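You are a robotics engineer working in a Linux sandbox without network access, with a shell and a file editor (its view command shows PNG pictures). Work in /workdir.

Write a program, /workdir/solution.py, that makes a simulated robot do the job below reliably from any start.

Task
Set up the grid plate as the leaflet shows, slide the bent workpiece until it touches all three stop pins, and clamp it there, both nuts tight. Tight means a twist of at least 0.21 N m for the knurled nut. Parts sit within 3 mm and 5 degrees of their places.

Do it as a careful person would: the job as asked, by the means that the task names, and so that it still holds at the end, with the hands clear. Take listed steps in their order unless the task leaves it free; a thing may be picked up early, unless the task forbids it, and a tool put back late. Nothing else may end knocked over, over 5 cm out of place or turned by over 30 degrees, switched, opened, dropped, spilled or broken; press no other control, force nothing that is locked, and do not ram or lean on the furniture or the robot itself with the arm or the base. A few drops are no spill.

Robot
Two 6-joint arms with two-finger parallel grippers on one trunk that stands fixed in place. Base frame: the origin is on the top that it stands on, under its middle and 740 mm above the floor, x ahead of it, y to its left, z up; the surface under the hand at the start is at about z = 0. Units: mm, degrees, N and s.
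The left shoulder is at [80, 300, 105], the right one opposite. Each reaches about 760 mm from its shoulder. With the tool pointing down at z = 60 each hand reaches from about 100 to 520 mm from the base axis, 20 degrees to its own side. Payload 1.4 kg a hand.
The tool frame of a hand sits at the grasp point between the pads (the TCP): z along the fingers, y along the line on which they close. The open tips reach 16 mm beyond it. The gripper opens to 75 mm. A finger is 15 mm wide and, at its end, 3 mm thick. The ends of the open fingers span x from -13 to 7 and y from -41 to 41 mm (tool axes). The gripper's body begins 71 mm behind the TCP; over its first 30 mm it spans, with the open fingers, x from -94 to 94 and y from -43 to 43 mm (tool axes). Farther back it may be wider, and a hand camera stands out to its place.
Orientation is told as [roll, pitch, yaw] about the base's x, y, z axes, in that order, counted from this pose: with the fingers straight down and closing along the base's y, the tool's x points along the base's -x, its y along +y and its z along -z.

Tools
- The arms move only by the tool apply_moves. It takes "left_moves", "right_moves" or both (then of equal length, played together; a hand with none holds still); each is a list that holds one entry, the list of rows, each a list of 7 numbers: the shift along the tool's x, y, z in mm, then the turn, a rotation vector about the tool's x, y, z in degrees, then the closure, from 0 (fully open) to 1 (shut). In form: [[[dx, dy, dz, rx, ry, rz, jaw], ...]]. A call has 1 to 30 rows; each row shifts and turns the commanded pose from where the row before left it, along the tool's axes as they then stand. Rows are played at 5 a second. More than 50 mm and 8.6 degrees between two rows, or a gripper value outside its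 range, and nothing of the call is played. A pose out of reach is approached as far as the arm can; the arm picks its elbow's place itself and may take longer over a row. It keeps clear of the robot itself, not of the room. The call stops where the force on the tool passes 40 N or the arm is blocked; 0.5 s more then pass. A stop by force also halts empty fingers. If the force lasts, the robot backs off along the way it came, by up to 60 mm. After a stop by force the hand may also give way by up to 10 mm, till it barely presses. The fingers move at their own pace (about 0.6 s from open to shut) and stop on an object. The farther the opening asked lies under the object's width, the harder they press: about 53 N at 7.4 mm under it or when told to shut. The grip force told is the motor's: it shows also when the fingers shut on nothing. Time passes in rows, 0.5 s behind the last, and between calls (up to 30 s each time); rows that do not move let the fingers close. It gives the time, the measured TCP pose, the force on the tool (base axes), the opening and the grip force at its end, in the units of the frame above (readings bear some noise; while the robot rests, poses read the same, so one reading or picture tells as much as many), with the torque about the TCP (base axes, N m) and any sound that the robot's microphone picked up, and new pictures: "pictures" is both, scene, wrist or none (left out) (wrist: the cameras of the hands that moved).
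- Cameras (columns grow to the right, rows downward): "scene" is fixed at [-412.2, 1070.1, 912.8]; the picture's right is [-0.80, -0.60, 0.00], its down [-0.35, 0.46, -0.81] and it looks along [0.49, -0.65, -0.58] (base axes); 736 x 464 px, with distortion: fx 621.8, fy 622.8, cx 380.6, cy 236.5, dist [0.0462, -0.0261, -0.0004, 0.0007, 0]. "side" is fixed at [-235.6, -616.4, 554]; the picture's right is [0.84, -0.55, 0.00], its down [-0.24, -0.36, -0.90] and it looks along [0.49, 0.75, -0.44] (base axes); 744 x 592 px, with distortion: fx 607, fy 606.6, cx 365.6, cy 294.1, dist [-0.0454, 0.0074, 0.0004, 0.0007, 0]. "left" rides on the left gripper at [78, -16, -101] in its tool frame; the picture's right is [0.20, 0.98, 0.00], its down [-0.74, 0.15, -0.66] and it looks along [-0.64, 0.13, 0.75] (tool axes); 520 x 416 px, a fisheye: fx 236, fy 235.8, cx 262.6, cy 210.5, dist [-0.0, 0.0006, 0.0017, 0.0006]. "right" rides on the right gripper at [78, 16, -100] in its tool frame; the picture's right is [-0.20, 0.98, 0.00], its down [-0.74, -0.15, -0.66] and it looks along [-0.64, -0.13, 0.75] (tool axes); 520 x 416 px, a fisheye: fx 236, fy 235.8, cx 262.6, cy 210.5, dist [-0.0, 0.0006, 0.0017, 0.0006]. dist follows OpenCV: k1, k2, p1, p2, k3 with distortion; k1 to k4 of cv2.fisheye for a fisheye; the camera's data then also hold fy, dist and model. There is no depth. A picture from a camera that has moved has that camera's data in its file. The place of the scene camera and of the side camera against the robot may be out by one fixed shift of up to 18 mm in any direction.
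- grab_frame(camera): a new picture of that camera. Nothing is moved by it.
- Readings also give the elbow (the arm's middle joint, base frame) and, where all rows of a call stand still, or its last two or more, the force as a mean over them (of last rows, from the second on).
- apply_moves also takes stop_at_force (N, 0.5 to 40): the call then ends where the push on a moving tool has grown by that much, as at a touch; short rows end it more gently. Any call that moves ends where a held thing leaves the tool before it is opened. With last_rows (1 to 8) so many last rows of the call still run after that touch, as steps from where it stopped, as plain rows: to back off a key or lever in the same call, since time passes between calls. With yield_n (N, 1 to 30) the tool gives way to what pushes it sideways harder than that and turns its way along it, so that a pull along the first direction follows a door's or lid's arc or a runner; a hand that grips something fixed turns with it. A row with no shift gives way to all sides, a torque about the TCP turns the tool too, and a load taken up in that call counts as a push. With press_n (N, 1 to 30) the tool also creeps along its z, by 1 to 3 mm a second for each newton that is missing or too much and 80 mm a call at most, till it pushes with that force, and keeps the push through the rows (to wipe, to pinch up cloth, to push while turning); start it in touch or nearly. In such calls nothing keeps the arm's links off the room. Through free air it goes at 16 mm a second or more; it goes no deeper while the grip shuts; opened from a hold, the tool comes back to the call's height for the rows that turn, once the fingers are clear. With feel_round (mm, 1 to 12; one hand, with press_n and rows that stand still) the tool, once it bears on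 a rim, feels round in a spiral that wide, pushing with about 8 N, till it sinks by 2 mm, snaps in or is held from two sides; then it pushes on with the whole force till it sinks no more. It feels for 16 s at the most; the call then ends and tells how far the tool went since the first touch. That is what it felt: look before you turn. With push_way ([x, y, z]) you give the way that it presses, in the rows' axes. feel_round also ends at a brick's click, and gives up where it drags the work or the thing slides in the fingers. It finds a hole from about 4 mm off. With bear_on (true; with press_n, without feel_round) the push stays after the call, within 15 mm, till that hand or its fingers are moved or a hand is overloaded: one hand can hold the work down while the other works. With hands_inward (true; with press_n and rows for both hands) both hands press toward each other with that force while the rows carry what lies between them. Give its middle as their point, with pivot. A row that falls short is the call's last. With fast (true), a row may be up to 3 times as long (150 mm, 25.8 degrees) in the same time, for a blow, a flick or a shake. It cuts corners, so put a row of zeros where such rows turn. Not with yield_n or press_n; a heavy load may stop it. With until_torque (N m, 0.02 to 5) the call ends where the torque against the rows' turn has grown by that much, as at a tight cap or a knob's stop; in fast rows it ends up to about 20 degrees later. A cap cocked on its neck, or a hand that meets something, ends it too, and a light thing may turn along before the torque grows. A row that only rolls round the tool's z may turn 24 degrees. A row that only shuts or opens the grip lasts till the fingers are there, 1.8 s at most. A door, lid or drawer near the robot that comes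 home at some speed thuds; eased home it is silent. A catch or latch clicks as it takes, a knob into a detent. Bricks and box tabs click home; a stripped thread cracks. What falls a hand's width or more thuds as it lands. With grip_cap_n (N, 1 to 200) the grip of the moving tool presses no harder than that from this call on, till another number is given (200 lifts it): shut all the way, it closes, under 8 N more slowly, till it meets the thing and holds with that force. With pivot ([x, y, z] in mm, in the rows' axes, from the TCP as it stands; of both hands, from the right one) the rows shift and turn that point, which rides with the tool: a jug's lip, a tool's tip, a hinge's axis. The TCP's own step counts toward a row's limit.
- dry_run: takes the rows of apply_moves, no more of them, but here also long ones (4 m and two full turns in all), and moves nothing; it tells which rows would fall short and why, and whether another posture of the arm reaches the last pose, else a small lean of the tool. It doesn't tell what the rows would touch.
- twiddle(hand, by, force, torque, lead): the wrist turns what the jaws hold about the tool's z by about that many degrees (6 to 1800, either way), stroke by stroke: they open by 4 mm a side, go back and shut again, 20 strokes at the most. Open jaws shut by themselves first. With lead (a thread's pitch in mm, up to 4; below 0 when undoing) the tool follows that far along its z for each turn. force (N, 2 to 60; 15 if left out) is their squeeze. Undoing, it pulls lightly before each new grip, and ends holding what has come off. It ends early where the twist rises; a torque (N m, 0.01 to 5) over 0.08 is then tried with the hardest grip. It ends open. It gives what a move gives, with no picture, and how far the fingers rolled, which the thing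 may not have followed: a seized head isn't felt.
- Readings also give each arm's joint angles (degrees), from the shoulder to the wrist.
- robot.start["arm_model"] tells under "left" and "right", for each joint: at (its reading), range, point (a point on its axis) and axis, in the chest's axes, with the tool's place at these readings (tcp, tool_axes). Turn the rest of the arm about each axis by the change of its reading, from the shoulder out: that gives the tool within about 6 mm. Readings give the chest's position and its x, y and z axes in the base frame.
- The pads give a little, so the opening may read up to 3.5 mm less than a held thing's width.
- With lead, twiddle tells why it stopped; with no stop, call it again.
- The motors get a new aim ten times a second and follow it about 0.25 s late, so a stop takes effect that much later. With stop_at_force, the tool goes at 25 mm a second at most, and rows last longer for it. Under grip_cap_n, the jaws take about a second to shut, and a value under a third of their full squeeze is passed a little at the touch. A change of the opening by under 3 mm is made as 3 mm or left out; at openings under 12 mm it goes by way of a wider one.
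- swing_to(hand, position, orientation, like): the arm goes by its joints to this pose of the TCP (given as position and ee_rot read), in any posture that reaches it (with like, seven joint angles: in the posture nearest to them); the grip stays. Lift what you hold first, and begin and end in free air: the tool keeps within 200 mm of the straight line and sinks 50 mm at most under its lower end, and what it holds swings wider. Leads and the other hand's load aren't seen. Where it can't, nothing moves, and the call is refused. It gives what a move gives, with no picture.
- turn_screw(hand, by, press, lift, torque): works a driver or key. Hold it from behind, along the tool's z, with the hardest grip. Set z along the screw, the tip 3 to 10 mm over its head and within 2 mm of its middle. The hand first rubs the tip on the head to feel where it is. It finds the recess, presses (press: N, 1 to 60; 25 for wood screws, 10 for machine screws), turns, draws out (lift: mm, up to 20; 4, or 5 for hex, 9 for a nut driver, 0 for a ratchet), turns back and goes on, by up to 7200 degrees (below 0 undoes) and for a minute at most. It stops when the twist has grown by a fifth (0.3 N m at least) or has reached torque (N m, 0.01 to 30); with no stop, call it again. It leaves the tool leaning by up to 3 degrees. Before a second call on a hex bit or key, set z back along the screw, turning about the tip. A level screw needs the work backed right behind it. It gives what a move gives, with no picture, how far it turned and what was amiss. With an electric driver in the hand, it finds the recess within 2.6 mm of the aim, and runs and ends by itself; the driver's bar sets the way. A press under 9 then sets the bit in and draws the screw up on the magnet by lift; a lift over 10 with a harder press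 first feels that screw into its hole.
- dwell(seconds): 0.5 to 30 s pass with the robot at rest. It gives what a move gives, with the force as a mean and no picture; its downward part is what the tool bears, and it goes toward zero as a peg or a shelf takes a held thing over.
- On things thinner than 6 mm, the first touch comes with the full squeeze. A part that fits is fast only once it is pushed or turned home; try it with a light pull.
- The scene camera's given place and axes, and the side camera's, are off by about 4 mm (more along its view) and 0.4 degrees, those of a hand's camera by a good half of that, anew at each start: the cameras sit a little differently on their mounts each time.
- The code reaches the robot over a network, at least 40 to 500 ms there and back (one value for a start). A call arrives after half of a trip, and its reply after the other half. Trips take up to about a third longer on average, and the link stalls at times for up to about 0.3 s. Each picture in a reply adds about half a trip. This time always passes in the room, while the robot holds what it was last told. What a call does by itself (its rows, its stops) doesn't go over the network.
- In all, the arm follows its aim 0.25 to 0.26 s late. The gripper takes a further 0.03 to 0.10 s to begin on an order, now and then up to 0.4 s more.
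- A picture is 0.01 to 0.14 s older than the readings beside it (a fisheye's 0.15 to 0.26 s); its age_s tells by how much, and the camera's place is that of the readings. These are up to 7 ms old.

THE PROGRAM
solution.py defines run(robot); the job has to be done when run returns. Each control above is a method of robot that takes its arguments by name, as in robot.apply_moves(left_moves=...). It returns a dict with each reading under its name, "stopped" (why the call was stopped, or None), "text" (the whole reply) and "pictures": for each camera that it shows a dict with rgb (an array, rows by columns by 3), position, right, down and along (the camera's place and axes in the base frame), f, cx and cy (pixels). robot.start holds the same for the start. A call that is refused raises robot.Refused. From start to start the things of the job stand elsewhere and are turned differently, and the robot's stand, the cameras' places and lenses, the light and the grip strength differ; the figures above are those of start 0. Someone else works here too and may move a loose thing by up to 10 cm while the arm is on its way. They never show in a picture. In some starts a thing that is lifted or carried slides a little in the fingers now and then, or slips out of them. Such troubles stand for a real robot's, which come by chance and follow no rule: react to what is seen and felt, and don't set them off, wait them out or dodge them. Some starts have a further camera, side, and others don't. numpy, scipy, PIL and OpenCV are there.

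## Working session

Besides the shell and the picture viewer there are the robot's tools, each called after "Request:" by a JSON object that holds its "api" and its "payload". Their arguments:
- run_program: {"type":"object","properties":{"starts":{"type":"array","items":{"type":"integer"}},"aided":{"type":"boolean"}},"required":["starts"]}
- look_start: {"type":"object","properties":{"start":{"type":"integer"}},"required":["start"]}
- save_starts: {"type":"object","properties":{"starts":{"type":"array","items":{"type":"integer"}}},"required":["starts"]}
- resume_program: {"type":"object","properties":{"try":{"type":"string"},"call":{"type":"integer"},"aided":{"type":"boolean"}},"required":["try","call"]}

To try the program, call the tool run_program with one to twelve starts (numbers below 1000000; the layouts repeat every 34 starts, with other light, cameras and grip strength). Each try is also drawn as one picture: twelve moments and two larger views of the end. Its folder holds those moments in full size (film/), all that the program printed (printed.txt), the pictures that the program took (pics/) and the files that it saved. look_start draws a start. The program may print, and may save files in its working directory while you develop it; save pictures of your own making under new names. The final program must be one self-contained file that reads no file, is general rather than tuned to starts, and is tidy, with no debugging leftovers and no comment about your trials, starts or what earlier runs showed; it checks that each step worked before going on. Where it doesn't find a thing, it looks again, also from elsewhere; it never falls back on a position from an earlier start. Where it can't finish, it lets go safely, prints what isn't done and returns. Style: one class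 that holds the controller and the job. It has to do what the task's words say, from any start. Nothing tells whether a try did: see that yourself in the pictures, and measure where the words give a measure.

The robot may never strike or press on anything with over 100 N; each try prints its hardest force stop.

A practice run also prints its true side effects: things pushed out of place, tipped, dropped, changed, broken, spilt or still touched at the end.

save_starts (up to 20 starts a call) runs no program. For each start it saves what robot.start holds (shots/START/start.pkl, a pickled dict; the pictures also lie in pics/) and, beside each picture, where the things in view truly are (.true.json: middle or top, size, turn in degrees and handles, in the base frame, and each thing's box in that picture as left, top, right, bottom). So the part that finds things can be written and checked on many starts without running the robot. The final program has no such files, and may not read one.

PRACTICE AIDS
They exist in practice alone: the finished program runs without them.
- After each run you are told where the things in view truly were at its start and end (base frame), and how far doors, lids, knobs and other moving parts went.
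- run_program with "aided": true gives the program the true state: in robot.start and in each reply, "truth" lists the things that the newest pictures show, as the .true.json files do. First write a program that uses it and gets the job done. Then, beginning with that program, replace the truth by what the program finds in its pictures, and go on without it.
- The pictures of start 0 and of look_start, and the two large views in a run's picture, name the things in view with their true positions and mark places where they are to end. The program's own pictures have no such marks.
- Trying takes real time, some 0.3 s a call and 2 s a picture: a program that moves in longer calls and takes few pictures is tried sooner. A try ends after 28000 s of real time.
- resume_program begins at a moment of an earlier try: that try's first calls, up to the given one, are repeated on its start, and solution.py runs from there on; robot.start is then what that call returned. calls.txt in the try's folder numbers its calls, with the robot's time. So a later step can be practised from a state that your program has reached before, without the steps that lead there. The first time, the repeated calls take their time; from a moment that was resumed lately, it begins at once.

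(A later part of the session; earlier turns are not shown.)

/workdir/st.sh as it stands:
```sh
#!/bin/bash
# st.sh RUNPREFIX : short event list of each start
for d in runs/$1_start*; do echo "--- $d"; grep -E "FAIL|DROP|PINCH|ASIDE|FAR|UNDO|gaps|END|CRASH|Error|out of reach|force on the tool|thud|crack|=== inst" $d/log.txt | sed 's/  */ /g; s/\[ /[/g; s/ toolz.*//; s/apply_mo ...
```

```bash
cd /workdir && N=14 ./st.sh 049 | sed 's/\[[0-9]*s [a-z]* [A-G][0-9]\] //g' | grep -v '^$' | cut -c1-220 | head -120
```

```text
--- runs/049_start408
278s #112 GO FAILED left [-15.2 -8.1 32.9 -29. -5.2 -43.7] [43.5 18.6 -1.3 -30. -0.7 -10.3] 
280s #114 PUT FAILED B3 grip [3.8 0. 40.4] 
287s #116 DROPPED [299.8 554.7 176. ] 
495s #219 gaps 54 [-0.96, -0.92, -1.34] 
522s #229 right hand out of reach, approached as far as the arm can: row 6 (row 6: the arm would meet the robo 
525s #230 right hand out of reach, approached as far as the arm can: row 1 (row 1: the arm would meet the robo 
949s #461 gaps 91 [-1.16, -0.75, -1.29] 
1384s #605 ASKEW FAILED E1 -47.8 
1388s #607 gaps 100 [-1.04, -0.69, -1.25] 
1490s #658 gaps 107 [-1.13, -0.84, -1.33] 
1623s #740 gaps 116 [-0.95, -0.91, -1.34] 
1630s #741 END cpu 135 rss 346 views 117 
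--- runs/049_start413
430s #218 gaps 50 [-0.65, -0.72, -0.47] 
677s #375 gaps 77 [-1.17, -0.88, -1.22] 
1090s #539 ASKEW FAILED C1 6.6 
1096s #541 ASKEW FAILED E1 7.8 
1100s #543 gaps 86 [-0.95, -0.9, -1.21] 
1195s #605 gaps 95 [-1.14, -1.07, -1.34] 
1315s #695 gaps 104 [-1.15, -1.08, -1.46] 
1322s #696 END cpu 124 rss 334 views 105 
--- runs/049_start414
435s #203 gaps 50 [-0.87, -1.06, -0.87] 
521s #257 left hand out of reach, approached as far as the arm can: row 1 (row 1: the arm would meet the robot 
772s #400 gaps 84 [-1.15, -1.18, -0.96] 
1162s #531 gaps 93 [-1.27, -0.85, -0.56] 
1166s #532 END cpu 113 rss 338 views 94 
--- runs/049_start420
441s #214 SEAT FAILED pin 10 lean 53 (-0.1,0.3>-2.2) (-1.5,1.1>-2.2) (0.3,-1.5>-3.3) (2.3,2.5>-5.9) (-4.8,-1.7 
441s #214 PUT FAILED E4 grip [-39.9 0.8 43.1] 
444s #216 PUT FAILED E4 grip [-28.3 1.1 52.4] 
459s #219 PUT FAILED G1 grip [-43.1 -0.3 46.5] 
596s #291 gaps 60 [-0.59, -0.54, -0.51] 
924s #467 gaps 94 [-0.88, -0.97, -0.83] 
1312s #593 ASKEW FAILED C1 4.0 
1315s #595 ASKEW FAILED E1 -47.3 
1318s #597 gaps 103 [-0.89, -0.59, -0.31] 
1424s #657 gaps 112 [-0.63, -1.16, -1.14] 
1529s #731 gaps 121 [-0.58, -0.57, -0.46] 
1533s #732 END cpu 150 rss 347 views 122 
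--- runs/049_start425
529s #255 gaps 57 [-0.51, -0.65, -0.59] 
813s #434 gaps 87 [-0.61, -0.65, -0.3] 
1188s #560 ASKEW FAILED C1 21.8 
1190s #562 ASKEW FAILED E1 3.7 
1192s #564 gaps 96 [-0.57, -0.63, -0.29] 
1315s #625 gaps 105 [-0.71, -0.02, -0.47] 
1413s #689 gaps 114 [-0.76, -0.21, -0.61] 
1422s #691 END cpu 134 rss 376 views 115 
--- runs/049_start438
214s #127 PINCH pad left cost 5.1 w 24 
285s #143 ASIDE [241.5 398.9 86.8] 
562s #293 gaps 58 [-0.73, -1.16, -0.59] 
613s #323 PINCH sleeve left cost 4.8 w 14 
921s #473 gaps 92 [-1.05, -1.28, -0.68] 
1374s #619 gaps 101 [-0.99, -1.28, -0.72] 
1380s #620 END cpu 178 rss 419 views 102 
```

```bash
cd /workdir && ls && cat st.sh && wc -l src/* && ls -d tries/049* 2>/dev/null | head
```

```text
build.py
dev_drop.py
dev_edit.py
dev_hook.py
dev_log.py
dev_off.py
dev_run.py
dev_undo.py
dev_util.py
exp1.py
exp10.py
exp11.py
exp12.py
exp13.py
exp14.py
exp15.py
exp16.py
exp2.py
exp3.py
exp4.py
exp5.py
exp6.py
exp7.py
exp8.py
exp9.py
exp9_data.py
exp_base.py
exp_cal.py
kin.py
lg.sh
lint.py
mk_resume.py
pics
runs
shots
show.py
show2.py
solution.py
src
st.sh
start0
t_all.py
t_all2.py
t_body.py
t_cal.py
t_chk.py
t_close.py
t_close2.py
t_col.py
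t_dim.py
t_drag.py
t_edge.py
t_fing.py
t_fing2.py
t_flip.py
t_flip2.py
t_flip3.py
t_flip4.py
t_gap.py
t_geo.py
t_grip.py
t_held.py
t_holes.py
t_id.py
t_insp.py
t_lag.py
t_lag2.py
t_lay.py
t_leaf.py
t_lock.py
t_map.py
t_maps.py
t_model.py
t_model2.py
t_model3.py
t_model4.py
t_model5.py
t_motor.py
t_near.py
t_near2.py
t_near3.py
t_plan.py
t_plates.py
t_pnp.py
t_prof.py
t_rack.py
t_recal.py
t_recal2.py
t_rob.py
t_rough.py
t_route.py
t_self.py
t_self2.py
t_self3.py
t_self4.py
t_shape.py
t_shape2.py
t_steps.py
t_survey.py
t_track.py
t_why.py
t_wp.py
t_wp2.py
tmp
#!/bin/bash
# st.sh RUNPREFIX : short event list of each start
for d in runs/$1_start*; do echo "--- $d"; grep -E "FAIL|DROP|PINCH|ASIDE|FAR|UNDO|gaps|END|CRASH|Error|out of reach|force on the tool|thud|crack|=== inst" $d/log.txt | sed 's/  */ /g; s/\[ /[/g; s/ toolz.*//; s/apply_moves | //' | cut -c1-110 | awk '{if($3=="==="){printf "[%s %s %s] ",$1,$5,$6} else {print ""; printf "%s",$0" "}}' | head -${N:-30}; echo; done
   190 src/a_geo.py
   266 src/b_see.py
   334 src/b_tparts.py
   138 src/b_umap.py
    12 src/b_vjob.py
   137 src/c_arm.py
   116 src/d_cal.py
   174 src/e_plan.py
   138 src/f_find.py
   174 src/f_grasp.py
   311 src/g_act.py
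   274 src/h_job.py
     4 src/z_run.py
  2268 total
```

```bash
cd /workdir && for d in runs/049_start*; do echo "--- $d"; grep -E "STRAIGHT|ASKEW|HOOK" $d/log.txt | sed 's/  */ /g' | cut -c1-100; done; cat src/h_job.py
```

```text
--- runs/049_start408
887s #426 HOOK turning E1 -50
921s #443 STRAIGHT E1 -48.8
921s #443 HOOK done
1382s #603 STRAIGHT C1 -0.4
1384s #605 ASKEW FAILED E1 -47.8
1462s #640 STRAIGHT E1 0.6
1616s #736 STRAIGHT C1 -0.2
1619s #738 STRAIGHT E1 0.6
--- runs/049_start413
1090s #539 ASKEW FAILED C1 6.6
1096s #541 ASKEW FAILED E1 7.8
1159s #577 STRAIGHT C1 -0.2
1171s #587 STRAIGHT E1 -0.7
1305s #691 STRAIGHT C1 -0.6
1312s #693 STRAIGHT E1 -0.7
--- runs/049_start414
1152s #527 STRAIGHT C1 3.0
1157s #529 STRAIGHT E1 2.3
--- runs/049_start420
881s #435 HOOK turning E1 -50
898s #448 STRAIGHT E1 -49.2
898s #448 HOOK done
1312s #593 ASKEW FAILED C1 4.0
1315s #595 ASKEW FAILED E1 -47.3
1382s #625 STRAIGHT C1 -0.7
1399s #639 STRAIGHT E1 -1.1
1523s #727 STRAIGHT C1 -1.9
1527s #729 STRAIGHT E1 -1.0
--- runs/049_start425
755s #403 HOOK turning C1 22
777s #415 STRAIGHT C1 22.4
777s #415 HOOK done
1188s #560 ASKEW FAILED C1 21.8
1190s #562 ASKEW FAILED E1 3.7
1265s #595 STRAIGHT C1 0.1
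1286s #606 STRAIGHT E1 0.9
1408s #685 STRAIGHT C1 0.2
1411s #687 STRAIGHT E1 1.4
--- runs/049_start438
1364s #615 STRAIGHT C1 -1.4
1371s #617 STRAIGHT E1 1.0

    # ---- The job

    def get_bearings(self):
        """Calibrates both arms on the plate, maps the bench and finds the parts."""
        raised = [(arm, mirrored(arm.side, SURVEY[0])) for arm in self.arms]
        rows = max(len(self.sweep(arm, [q])) for arm, q in raised)
        self.play([(arm, self.sweep(arm, [q], rows)) for arm, q in raised])
        views = self.survey()
        for arm in self.arms:
            self.learn_camera(arm, [view for view in views if view.arm is arm])
        unused = [self.develop(view) for view in views]
        for _ in range(2):
            unused = [view for view in unused if not self.sight_plate(view)]
        if self.plate is None:
            raise Unfinished("the grid plate was not found")
        self.map_bench([view for view in self.rebased(views) if view.arm.sightings])
        self.map_clutter(BIN_HEIGHT)
        for arm in self.arms[::-1]:
            for _ in range(4 if arm.sightings else 7):
                aimed = [view for view in views if view.arm is arm][len(SURVEY):]
                been = np.array([record.q for record in [*arm.sightings, *aimed, arm]])

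                def rate(sight, q):
                    novelty = np.linalg.norm((q[:, None] - been) * [1, 1.5, 1.5, 1, 1, 0.4], axis=2).min(1)
                    return 4 * np.maximum(0, sight[:, 2] + 0.8) + np.abs(q[:, 4]) / 40 - novelty / 30

                view = self.look_at(arm, self.plate[:3, 3], (230, 300, 380), rate)
                if view is not None:
                    views.append(view)
                    self.sight_plate(view)
        self.take_stock(self.rebased(views))

    def rebased(self, views):
        for view in views:
            view.camera = self.camera(view.arm, view.q, view.slack)
        return views

    def offset(self, part, at, view):
        """How far a picture shows a part from a pose: shift and turn. None if it does not show it there."""
        part.at = at
        turning = 1 if part.kind.closing is None else 5
        if not self.refit(view, part, pose(position=middle(part)), [2, 2, 2, 1.5, 1.5, turning]):
            return None
        return as_change(np.linalg.inv(at) @ part.at)

    def sits(self, part, at):
        """Whether a part that was just let go is seen at its place, by the hand as it stands or else from elsewhere."""
        views = [self.develop(self.look(self.busy))]
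        leeway = [9, 9, 4, 4, 4, 8] if part.kind is WORKPIECE else [3, 3, 3, 4, 4, 3]
        while views[-1] is not None:
            off = self.offset(part, self.plate_in(views[-1]) @ at, views[-1])
            if off is not None and (np.abs(off) < leeway).all():
                part.at = self.plate @ at @ nudge(off * [1, 1, 0, 0, 0, 1] * (part.kind.closing is not None))
                return True
            if len(views) == 3:
                break
            views.append(self.look_from(35, place(self.plate @ at, part.kind.middle), (160, 220), views))
        return False

    def install(self, entry):
        """Brings a part to its place in the fixture."""
        kind = entry.kind
        at = shifted(entry.at, OFF_THE_PINS * (kind is WORKPIECE))
        rests = shifted(at, THREAD_LENGTH * Z * (kind is NUT))
        for _ in range(20):
            part = next((part for part in self.candidates(kind) if self.inspect(part) and part.kind is kind), None)
            if part is None:
                raise Unfinished(f"no loose {kind.name} was found")
            if self.carry(part, self.stop(kind, self.plate @ at, name=entry.hole)) and self.sits(part, rests):
                part.home = entry
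                return part
        raise Unfinished(f"the {kind.name} could not be put at {entry.hole}")

    def gaps(self, piece, view):
        """The workpiece's gaps to the three pins. None unless the picture shows both it and the plate's holes."""
        at, plate = np.linalg.inv(self.plate) @ piece.at, self.plate_in(view)
        off = None if plate is self.plate else self.offset(piece, plate @ at, view)
        piece.at = self.plate @ at @ nudge(np.zeros(6) if off is None else off)
        pins = [GRID[entry.hole] + 16 * Z for entry in FIXTURE if entry.kind is PIN]
        return None if off is None else gap(part_solids(piece)[0], place(self.plate, np.array(pins))) - PIN.width / 2

    def touches(self, piece):
        """Whether the workpiece is seen at all three pins. A narrow gap has to show in two pictures to count.
        The pictures tell best of all if it lies askew to the two side pins."""
        views, widest = [], []
        for slant in (0, 20, 20, 30):
            view = self.look_from(slant, place(self.plate, np.array([-15.0, -5, 17])), (205, 260), views)
            gaps = view and self.gaps(piece, view)
            views += filter(None, [view])
            widest += [] if gaps is None else [max(*gaps, np.ptp(gaps[1:]) - 0.5)]
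            if len(widest) == 2 or widest and not TOUCH < widest[0] < 2:
                break
        return min(widest, default=np.inf) < TOUCH

    def slide(self, piece):
        """Slides the workpiece by its flange against the side pins and along them to the end pin, rocks it home,
        and gives it a last push with one finger."""
        goal = self.stop(WORKPIECE, self.plate @ piece.home.at, name=piece.home.hole)
        for _ in range(5):
            step = self.plan(piece, goal, relay=False)
            if self.attempt(self.grasp, piece, step):
                arm, axes, view = step.arm, self.plate[:3, :3], self.develop(self.look(step.arm))
                plate = self.plate_in(view)
                self.refit_held(view, piece)
                home = self.tool_for(piece, plate @ piece.home.at, step.tool)
                home[2, 3] = self.tool(arm)[2, 3]
                away = (self.tool(arm) - home)[:3, 3] @ axes[:, 0]

                def push(x, y, yaw=0.0):
                    self.glide(arm, pose(turn(Z, yaw) @ home[:3, :3], home[:3, 3] + axes @ [x, y, 0]), 1.5, False)

                for aim in ((away, 6), (away, 2), (-5, 2), (-4, 8, 1.5), (-4, 8, -1.5), (-4, 8)):
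                    push(*aim)
                self.unhand(arm)
                self.set_jaw(arm, 12, 3)
                push(-3, 12)
                self.glide(arm, home, 2)
                self.glide(arm, hover(self.tool(arm)), 8)
            if self.touches(piece):
                return
        raise Unfinished("the workpiece does not touch all three pins")

    def straight(self, strap):
        """Whether a strap is seen to point the way that the leaflet shows. It may have turned about its stud."""
        views, swings = [], list(pose(turn(Z, [way * angle for angle in range(15, 181, 15) for way in (1, -1)])))
        for slant in (10, 30, 30):
            view = self.look_from(slant, middle(strap), (160, 220), views)
            if view is None:
                break
            views.append(view)
            strap.at = home = self.plate_in(view) @ strap.home.at
            found = self.refit(view, strap, home, [1, 1, 1.5, 1, 1, 8], swings)
            angle = heading((np.linalg.inv(home) @ strap.at)[:3, 0])
            strap.at = self.plate @ strap.home.at @ pose(turn(Z, angle))
            if found:
                return abs(angle) < 3.5
        return False

    def straighten(self, strap):
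        """Turns a loose strap by its nose about its stud till it is straight."""
        for _ in range(4):
            stop, tools, shapes = self.stop(STRAP, strap.at), strap.at @ NOSE_GRASPS, self.obstacles(strap)
            step = self.cheapest(self.rated_steps(stop, tools, 0, STRAP.width, STRAP.hand, shapes, True))
            if self.attempt(self.grasp, strap, step):
                angle = heading((np.linalg.inv(self.plate @ strap.home.at) @ strap.at)[:3, 0])
                hand = np.linalg.inv(strap.at) @ self.tool(step.arm)
                for turned in np.linspace(0, -angle, int(abs(angle) / 15) + 2)[1:]:
                    self.glide(step.arm, strap.at @ pose(turn(Z, turned), Z) @ hand, 3, False)
                self.let_go(step.arm)
            if self.straight(strap):
                return
        raise Unfinished(f"the strap at {strap.home.hole} does not lie straight")

    def free_turn(self, arm, nut, ask):
        """The widest run of headings, falling, through which an upright hand can turn a nut.
        It keeps well off the robot's body, or comes as near as the robot allows when asked."""
        yaws = np.arange(180, -180, -7.5)
        q = self.solve(arm, self.on_nut(nut.at, yaws, 0))
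        free = self.reachable(arm, q, 5) & self.reachable(arm, self.solve(arm, self.on_nut(nut.at, yaws, HOVER)), 3)
        _, beside, body = self.clearance(arm, np.where(free[:, None], q, WORK_POSE), NUT.hand, self.obstacles(nut))
        run = longest_run(free & (beside > 2) & (body > (BODY_HIT if ask else BODY_CLEAR)))
        if ask and len(run) > 1:
            allowed = [self.permitted(arm, q[half], NUT_OPENING) for half in np.array_split(run, 2)]
            run = run[longest_run(np.concatenate([*allowed, [False]]))]
        return yaws[run[:1]] - 7.5 * np.arange(min(len(run), 30))

    def on_nut(self, at, yaws, height):
        return at @ pose(turn(Z, yaws) @ DOWN, np.multiply.outer(NUT_GRIP + height + 0 * yaws, Z))

    def reach_nut(self, nut, end):
        """Brings open fingers round a nut at one end of their stroke. Gives the arm, the nut's lowest pose,
        the stroke's headings and the nut's height."""
        for ask in (False, True):
            choices = [(arm, self.free_turn(arm, nut, ask)) for arm in self.arms]
            arm, yaws = max(choices, key=lambda choice: len(choice[1]) + 0.5 * (choice[0] is self.busy))
            if len(yaws) > 14:
                break
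        self.set_jaw(arm, NUT_OPENING, 0)
        if len(yaws) < 5 or not self.travel(arm, self.solve(arm, self.on_nut(nut.at, yaws[end], HOVER))):
            raise Unfinished(f"no hand can turn the nut at {nut.home.hole}")
        at = self.plate_in(self.develop(self.look(arm))) @ nut.home.at
        height = max(nut.at[2, 3] - (self.plate @ nut.home.at)[2, 3], 0)
        self.glide(arm, self.on_nut(at, yaws[end], height), 7)
        return arm, at, yaws, height

    def loosen(self, nut):
        arm, at, yaws, height = self.reach_nut(nut, -1)
        self.set_jaw(arm, 0, 3)
        self.play([(arm, self.solve(arm, self.on_nut(at, yaws[::-1], height)))], False)
        self.let_go(arm, NUT.width)

    def tighten(self, nut):
        """Runs a nut down its stud, stroke by stroke, and twists it tight. Tells whether it took the twist."""
        arm, at, yaws, height = self.reach_nut(nut, 0)
        tight, fall = False, THREAD_PITCH * (yaws[0] - yaws) / 360
        for _ in range(int(1.6 * THREAD_LENGTH / fall[-1])):
            self.set_jaw(arm, 0, 3)
            if not self.holds(arm, NUT):
                break
            ring = self.solve(arm, self.on_nut(at, yaws[1:], height - 0.8 - fall[1:]))
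            tight = self.play([(arm, ring)], False, until_torque=0.25) and self.twist_tight(arm, at, height, yaws[-1])
            if tight:
                break
            height = max(height - fall[-1], 0)
            self.set_jaw(arm, NUT_OPENING, 2)
            back = yaws[:np.abs((self.yaw_on(arm, at) - yaws + 180) % 360 - 180).argmin() + 1][::-1]
            self.play([(arm, self.solve(arm, self.on_nut(at, np.r_[back[1::2], yaws[0]], height)))], fast=True)
        self.let_go(arm, NUT.width)
        nut.at = shifted(self.plate @ nut.home.at, (0 if tight else height) * Z)
        return bool(tight)

    def yaw_on(self, arm, at):
        return heading((np.linalg.inv(at) @ self.tool(arm))[:3, :3] @ -X)

    def twist_tight(self, arm, at, height, last):
        """Twists on in small steps till the wrist trails far enough, then eases off. False if the nut still runs."""
        yaw, lags = self.yaw_on(arm, at), [0]
        for turned in np.arange(2, min((yaw - last) % 360 + 4, 40), 1.5):
            self.play([(arm, self.solve(arm, self.on_nut(at, np.array([yaw - turned]), height - 0.8)))], False)
            lags.append(arm.q[5] - arm.aim[5])
            if lags[-1] > TIGHT_LAG:
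                break
        self.play([(arm, [self.joints(arm)])], False)
        return lags[-1] > TIGHT_LAG or len(lags) > 12 and min(lags[-8:]) > LEAST_LAG

    def clamp(self, nut):
        """Tightens a nut and sees that it is down on its strap."""
        for _ in range(3):
            if self.tighten(nut) and self.sits(nut, nut.home.at):
                return
        raise Unfinished(f"the nut at {nut.home.hole} is not tight")

    def work(self):
        self.get_bearings()
        for part in [part for part in self.parts if self.on_plate(part.at)]:
            self.inspect(part)
        for entry in FIXTURE:
            part = self.install(entry)
            if entry.kind is WORKPIECE:
                self.slide(part)
        (piece,), nuts, askew = self.installed(WORKPIECE), self.installed(NUT), []
        for clamped in ([], nuts, nuts):
            for nut in clamped:
                self.loosen(nut)
            for strap in askew:
                self.straighten(strap)
            # Laying the straps on it may have nudged the workpiece, so it is slid home once more.
            self.slide(piece)
            for nut in nuts + nuts[:1]:
                self.clamp(nut)
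            askew = [strap for strap in self.installed(STRAP) if not self.straight(strap)]
            if self.touches(piece) and not askew:
                return
        raise Unfinished("the workpiece or a strap shifts as the nuts are tightened")

    def withdraw(self, arm):
        """Sets down what a hand carries, or lets go of what it grips, and parks it."""
        if arm.held:
            self.set_aside(arm)
        elif arm.jaw == 1:
            self.let_go(arm)
        self.park(arm)

    def run(self):
        try:
            self.work()
            print("The workpiece is clamped against its three pins and both nuts are tight.")
        except Exception as trouble:
            done = [part.home for part in self.parts]
            left = ", ".join(f"{entry.kind.name} at {entry.hole}" for entry in FIXTURE if entry not in done)
            print(f"Not done: {trouble}. Not in place: {left or 'nothing'}. The workpiece is not clamped.")
        for arm in sorted(self.arms, key=lambda arm: arm is not self.busy):
            self.withdraw(arm)
```

```bash
cd /workdir && cat src/g_act.py
```

```text
    # ---- Close looks

    def unhidden(self, view, part=None):
        """A picture without what the parts hide. Given a part, all that stands in front of it is left out."""
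        eye = view.camera[:3, 3]
        reach = np.inf if part is None else np.linalg.norm(middle(part) - eye)
        floor = 0 if part is None else place(part.at, part.kind.corners)[:, 2].min()
        before = [other for other in self.parts if other is not part and np.linalg.norm(middle(other) - eye) < reach]
        pieces = [piece for other in before for piece in part_pieces(other) if piece[:, 2].max() > floor + 4]
        hidden = cover(view, pieces, 2)
        if part is not None:
            walls = [shape for shape in self.rack + [self.plate_solid()] if middle(part)[2] < top_of(shape)]
            hidden |= shade_of(view, walls, reach)
        return masked(view, hidden)

    def refit(self, view, part, frame, spread, moves=()):
        """Corrects a part's pose from a picture, if it is about where it was taken to be, or where one of some moves
        in a frame would have put it."""
        view = self.unhidden(view, part)
        trials = [(part.at, reaches, 0) for reaches in (REACHES[-4:], REACHES[-6:], REACHES)]
        trials += [(frame @ move @ np.linalg.inv(frame) @ part.at, REACHES[-6:], 0.05 + 0.3 * abs(move[0, 2]))
                   for move in moves]
        best, found = 0.7 if part.kind is WORKPIECE else 0.5, False
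        for guess, reaches, handicap in trials:
            fit = fit_outline([view], part.kind, guess, frame, spread, reaches)
            merit = fit.quality - handicap - 0.008 * bool(moves) * np.sum((fit.change[:6] / spread) ** 2)
            if merit > max(best + 0.02, 0.68 * bool(handicap)):
                best, found, part.at = merit, True, fit.at
            if best > 0.83:
                break
        return found

    def refit_resting(self, view, part, spread):
        return self.refit(view, part, pose(position=middle(part)), resting_spread(part, spread))

    def refit_held(self, view, part):
        """Finds where a part lies in the fingers; it may have slid down or swivelled."""
        tool = self.tool(view.arm)
        part.at = tool @ part.grip
        slips = [pose(turn(Y, angle), -slide * tool[2, :3] * (X + Z))
                 for angle in (0, 15, -15, 30, -30) for slide in range(0, 25, 6)]
        self.refit(view, part, tool, [2.5, 0.5, 1.5, 1.5, 3, 1.5], slips[1:])
        part.grip = np.linalg.inv(tool) @ part.at

    def plate_in(self, view):
        """The plate's pose as one picture has it, which cancels what is left of the arm's errors there.
        If much is left, the picture is also used for the calibration."""
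        fix = find_holes(self.unhidden(view), np.linalg.inv(self.plate) @ view.camera, 0.6)
        if fix is None:
            return self.plate
        seen = np.linalg.inv(fix.camera) @ pose(position=HOLE_DEPTH_SEEN * Z)
        if len(fix.holes) > 6 and np.linalg.norm((view.camera @ seen - self.plate)[:3, 3]) > 4.5:
            self.add_sighting(view, fix)
        return view.camera @ seen

    def identify(self, views, part):
        """The kinds and poses that fit near pictures of a part, best first, with scores up to 1."""
        open_views, out = [self.unhidden(view, part) for view in views], []
        bare = [self.bare(view, part) for view in open_views]
        steel = part.kind is WORKPIECE

        def rated(guess, used, spread):
            frame, reaches = pose(position=middle(guess)), REACHES if steel else (7, 5, 3, 2, 2)
            fit = fit_outline(open_views[used], guess.kind, guess.at, frame, spread, reaches)
            coloured = match(bare[used], guess.kind, place(fit.at, guess.kind.middle), [fit.at], 1)[0][0]
            return fit.quality if steel else 0.6 * fit.quality + 0.4 * coloured, fit.at

        for leaning in (False, True):
            ranked = list(self.explain(bare, alike(part.kind), middle(part), leaning))
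            standing = distinct([guess for guess in ranked if guess.at[2, 2] > 0.99], 180, 2)
            guesses = list(dict.fromkeys(distinct(ranked, 35, 4) + standing))
            if steel:
                around = dots((-20, 0, 20), (-20, 0, 20)) if leaning else dots([0], [0])
                guesses += [new_part(WORKPIECE, part.at @ pose(turn(Z, yaw), at), 0)
                            for at in around for yaw in (0, 14, -14)]
            for guess in guesses:
                if leans(guess):
                    guess.at = rated(guess, slice(None), [4, 4, 4, 10, 10, 10])[1]
                fits = [rated(guess, slice(k, k + 1), resting_spread(guess, 4 + 4 * steel)) for k in range(len(views))]
                unlikely = 0.05 * leans(guess) + 0.05 * (guess.at[2, 2] < -0.9 and guess.kind is not PAD)
                at = fits[0][1] if leans(guess) else grounded(views[0], guess, fits[0][1])
                if guess.kind is NUT and abs(at[2, 2]) > 0.99:
                    at = way_up(views[0], guess, at)
                out.append(new_part(guess.kind, at, np.mean([score for score, _ in fits]) - unlikely))
            out.sort(key=lambda guess: -guess.score)
            if out and out[0].score > (0.8 if steel else 0.7):
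                break
        return distinct(out, 20, 2)

    def inspect(self, part):
        """Looks at a resting part from near by and follows it if it was moved. It is forgotten if it is not found."""
        for _ in range(3):
            views, guesses, least = [], [], {"black": 0.52, "steel": 0.7}.get(part.kind.colour, 0.4)
            for slant in (12, 36) if part.kind is WORKPIECE else (36, 64):
                view = self.look_from(slant, middle(part), (160, 200, 260, 340), views)
                if view is None:
                    break
                views.append(view)
                guesses = self.identify(views, part)
                scores = [guess.score for guess in guesses] + [0, 0]
                if scores[0] < 0.25 or scores[0] > max(0.62, least + 0.1, scores[1] + 0.11) and not leans(guesses[0]):
                    break
            if guesses and guesses[0].score > least:
                part.kind, part.at, part.score = guesses[0].kind, guesses[0].at, guesses[0].score
                self.map_around(views, middle(part))
                return True
            near = self.recognise(views, [part.kind], cells_near(middle(part), 150), part) if views else []
            moved = [guess for guess in near if guess.score > 0.25 and np.linalg.norm(middle(guess) - middle(part)) > 8]
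            if not moved:
                break
            part.kind, part.at = moved[0].kind, moved[0].at
        self.forget(part)
        return False

    def on_plate(self, at):
        return gap(self.plate_solid(), at[None, :3, 3] * (X + Y))[0] < 0

    def forget(self, part):
        self.parts.remove(part)
        self.missed[part.kind] = middle(part) * (X + Y)

    def survey(self):
        """Pictures of the whole bench from both hands."""
        views = []
        for arm in self.arms:
            self.set_jaw(arm, 75, 0)
            views += [self.look(arm) for q in SURVEY if self.travel(arm, mirrored(arm.side, q) + arm.errors[:6])]
        return views

    def take_stock(self, views):
        """Maps the bench anew, with all the loose parts on it."""
        self.parts = [part for part in self.parts if part.home]
        self.map_bench(views)
        self.parts += self.recognise(views, KINDS)
        self.map_clutter()

    def candidates(self, kind):
        """Things that may be loose parts of a kind: one that just fell, known ones, ones near where one was lost,
        and then ones anywhere on the bench."""
        def known():
            loose = [part for part in self.parts if not part.home and part.kind in alike(kind)]
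            return sorted(loose, key=lambda part: (part.tries + (part.kind is not kind),
                                                   not self.on_plate(part.at), -part.score))

        def around(point, distances, looks):
            views = []
            for _ in range(looks):
                views += filter(None, [self.look_from(10, point, distances, views)])
                for part in self.recognise(views, [kind], cells_near(point, 260))[:3] if views else ():
                    self.parts.append(part)
                    yield part

        if self.fallen:
            self.fallen = False
            yield from around(self.missed[kind], (250, 320), 2)
        yield from known()
        if kind in self.missed:
            yield from around(self.missed[kind], (250, 320), 3)
        self.take_stock([self.develop(view) for view in self.survey()])
        yield from known()
        for _, point, _ in islands(opened(self.ground & ~self.clear & ~self.known, 4)):
            yield from around(point, (200, 280), 1)
        for point in dots((160, 420, 660), (0, 280, -280, 560, -560)):
            yield from around(point, (280, 360), 1)

    # ---- Handling

    def attempt(self, action, part, step):
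        """Does a planned step. If it fails, steps like it count as costlier from then on."""
        if step and not action(part, step):
            step.arm.failures.append(step.tool)
            return False
        return bool(step)

    def grasp(self, part, step):
        """Shuts the fingers on a part. Tells whether they have it."""
        arm, kind = step.arm, part.kind
        self.set_jaw(arm, step.width + JAW_ROOM, 0)
        if not self.travel(arm, self.solve(arm, hover(step.tool))):
            return False
        before = part.at
        if not self.refit_resting(self.develop(self.look(arm)), part, 1.5):
            return False
        tool = part.at @ np.linalg.inv(before) @ step.tool
        if np.linalg.norm((tool - step.tool)[:3, 3]) > 8:
            return False
        if not self.glide(arm, tool @ pose(position=-4 * Z), 9):
            self.settle(arm, tool, within=0.9, tries=3)
        if np.linalg.norm((self.tool(arm) - tool)[:3, 3]) > 6.5:
            self.glide(arm, hover(self.tool(arm)), 8)
            return False
        self.set_jaw(arm, 0, 4)
        if not self.holds(arm, kind) and (arm.width < 4 or kind is WORKPIECE):
            self.let_go(arm, step.width)
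            return False
        part.grip, part.source, arm.held = np.linalg.inv(self.tool(arm)) @ part.at, tool, part
        if self.holds(arm, kind) and squares(kind, part.grip):
            part.grip = squared(kind, part.grip)
        return True

    def holds(self, arm, kind):
        """Whether the fingers stand as they do with a part squarely between them."""
        return abs(arm.width + 1.2 - kind.width) < 2.6 and arm.width > EMPTY

    def unhand(self, arm):
        if arm.held:
            arm.held.at = self.tool(arm) @ arm.held.grip
            arm.held.grip = arm.held = None

    def let_go(self, arm, width=0):
        """Opens the fingers beyond a width, or beyond where they stand, and backs away."""
        self.unhand(arm)
        self.set_jaw(arm, max(width, arm.width + 1) + JAW_ROOM - 4, 3)
        self.glide(arm, hover(self.tool(arm)), 8)

    def tool_for(self, part, at, near):
        """The tool's pose, closest to a given one, that holds a part at a pose."""
        spin = 0
        if part.kind.closing is None:
            local = np.linalg.inv(at) @ near @ part.grip
            spin = np.degrees(np.arctan2(local[1, 0] - local[0, 1], local[0, 0] + local[1, 1]))
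        return at @ pose(turn(Z, spin)) @ np.linalg.inv(part.grip)

    def put(self, part, step):
        """Carries the part in the hand to a stop and sets it down, still held. Tells whether that worked."""
        arm, stop, grip = step.arm, step.stop, part.grip
        arrived = self.travel(arm, self.solve(arm, shifted(step.tool, stop.rise * Z)))
        if not arrived:
            self.glide(arm, shifted(self.tool(arm), 30 * Z), 5)
        view = self.develop(self.look(arm))
        at = stop.at if stop.name is None else self.plate_in(view) @ np.linalg.inv(self.plate) @ stop.at
        self.refit_held(view, part)
        tool = self.tool_for(part, at, step.tool)
        if not arrived or twist(part.kind, grip, part.grip) > 5 or np.linalg.norm((tool - step.tool)[:3, 3]) > 7:
            return False
        if not self.reachable(arm, self.solve(arm, shifted(tool, np.outer((0, stop.rise), Z))), 0).all():
            return False
        if self.sunk(part.kind, stop.at):
            return self.seat(arm, part, tool, self.sunk(part.kind, stop.at))
        self.settle(arm, shifted(tool, (stop.rise - 8) * Z), place(part.grip, part.kind.middle), 1.5, 2)
        return not (self.glide(arm, shifted(tool, 3 * Z), 5) or self.glide(arm, shifted(tool, -2 * Z), 2, False))

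    def seat(self, arm, part, tool, depth):
        """Lowers a held part into its hole or over its stud. While it bears on the rim, it is tried farther and
        farther aside, mostly along the camera's line of sight, where the pictures tell least. If it bears too early,
        it hangs lower. A strap is not pushed home, as its nose would drag the workpiece."""
        along = turn(Z, heading(tool[:3, 3] - (tool @ arm.mount)[:3, 3]))
        rim, floor = tool[2, 3] + depth, tool[2, 3] + THREAD_LENGTH * (part.kind is NUT)
        tries, spacing, push = (22, 0.8, -2) if part.kind is STRAP else (10, 1.5, 3)
        for k in range(tries):
            aim = shifted(tool, along @ (turn(Z, 137.5 * k)[:, 0] * spacing * np.sqrt(k) * [1.25, 0.8, 0]))
            self.glide(arm, shifted(aim, (depth + 5) * Z), 6)
            self.settle(arm, shifted(aim, (depth + 3) * Z), part.grip[:3, 3], 0.5, 2 if k else 4)
            aim[2, 3] = max(self.tool(arm)[2, 3], rim + 3) - 15
            if self.glide(arm, aim, 3, False) or not self.holds(arm, part.kind):
                break
            here = self.tool(arm)
            if here[2, 3] < max(rim - 6, (rim + floor) / 2):
                self.glide(arm, shifted(here, (floor - push - here[2, 3]) * Z), 3, False)
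                return True
            if here[2, 3] > rim + 4.5:
                part.grip = shifted(part.grip, (rim - here[2, 3]) * here[2, :3] * (X + Z))
                break
        self.glide(arm, shifted(self.tool(arm), (max(rim - self.tool(arm)[2, 3], 0) + LIFT + 4) * Z), 5)
        return False

    def dropped(self, arm):
        """Whether the part has left the fingers. Then it is lost till it is found again."""
        part = arm.held
        if arm.width > EMPTY:
            return False
        self.let_go(arm)
        self.forget(part)
        self.fallen = True
        return True

    def set_aside(self, arm):
        """Leaves the part in the hand at a free place near by, from a little above it if the fingers are in the way,
        or else where it was taken."""
        part, here = arm.held, self.tool(arm)[:3, 3]
        near = sorted(self.relays(part), key=lambda stop: np.linalg.norm(stop.at[:3, 3] - here) + 30 * stop.cost)
        stops = (self.stop(part.kind, shifted(stop.at, height * Z), name=stop.name) for height in (0, 5, 16)
                 for stop in near if height < PEG_LENGTH or not stop.name)
        for _, step in zip(range(4), filter(None, (self.plan(part, stop, arm, False) for stop in stops))):
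            if self.attempt(self.put, part, step):
                return self.let_go(arm)
            if self.dropped(arm):
                return None
        self.travel(arm, self.solve(arm, shifted(part.source, 60 * Z)))
        lowest = place(self.tool(arm) @ part.grip, part.kind.corners)[:, 2].min()
        self.glide(arm, shifted(self.tool(arm), -lowest * Z), 4, False, stop_at_force=25)
        return self.let_go(arm)

    def carry(self, part, goal):
        """Takes a part to a goal, or to a place from which it can be taken better. Tells whether it is at the goal."""
        take = self.plan(part, goal) or (self.plan_far(part) if part.kind is WORKPIECE else self.plan_pinch(part))
        if not self.attempt(self.grasp, part, take):
            part.tries += 1
            return False
        arm = take.arm
        self.glide(arm, shifted(self.tool(arm), (take.stop.rise + 3) * Z), 5)
        for _ in range(4):
            step = take.firm and self.holds(arm, part.kind) and self.plan(part, goal, arm)
            if self.attempt(self.put, part, step):
                self.let_go(arm)
                return step.stop is goal
            if self.dropped(arm):
                return False
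        self.set_aside(arm)
        return False
```

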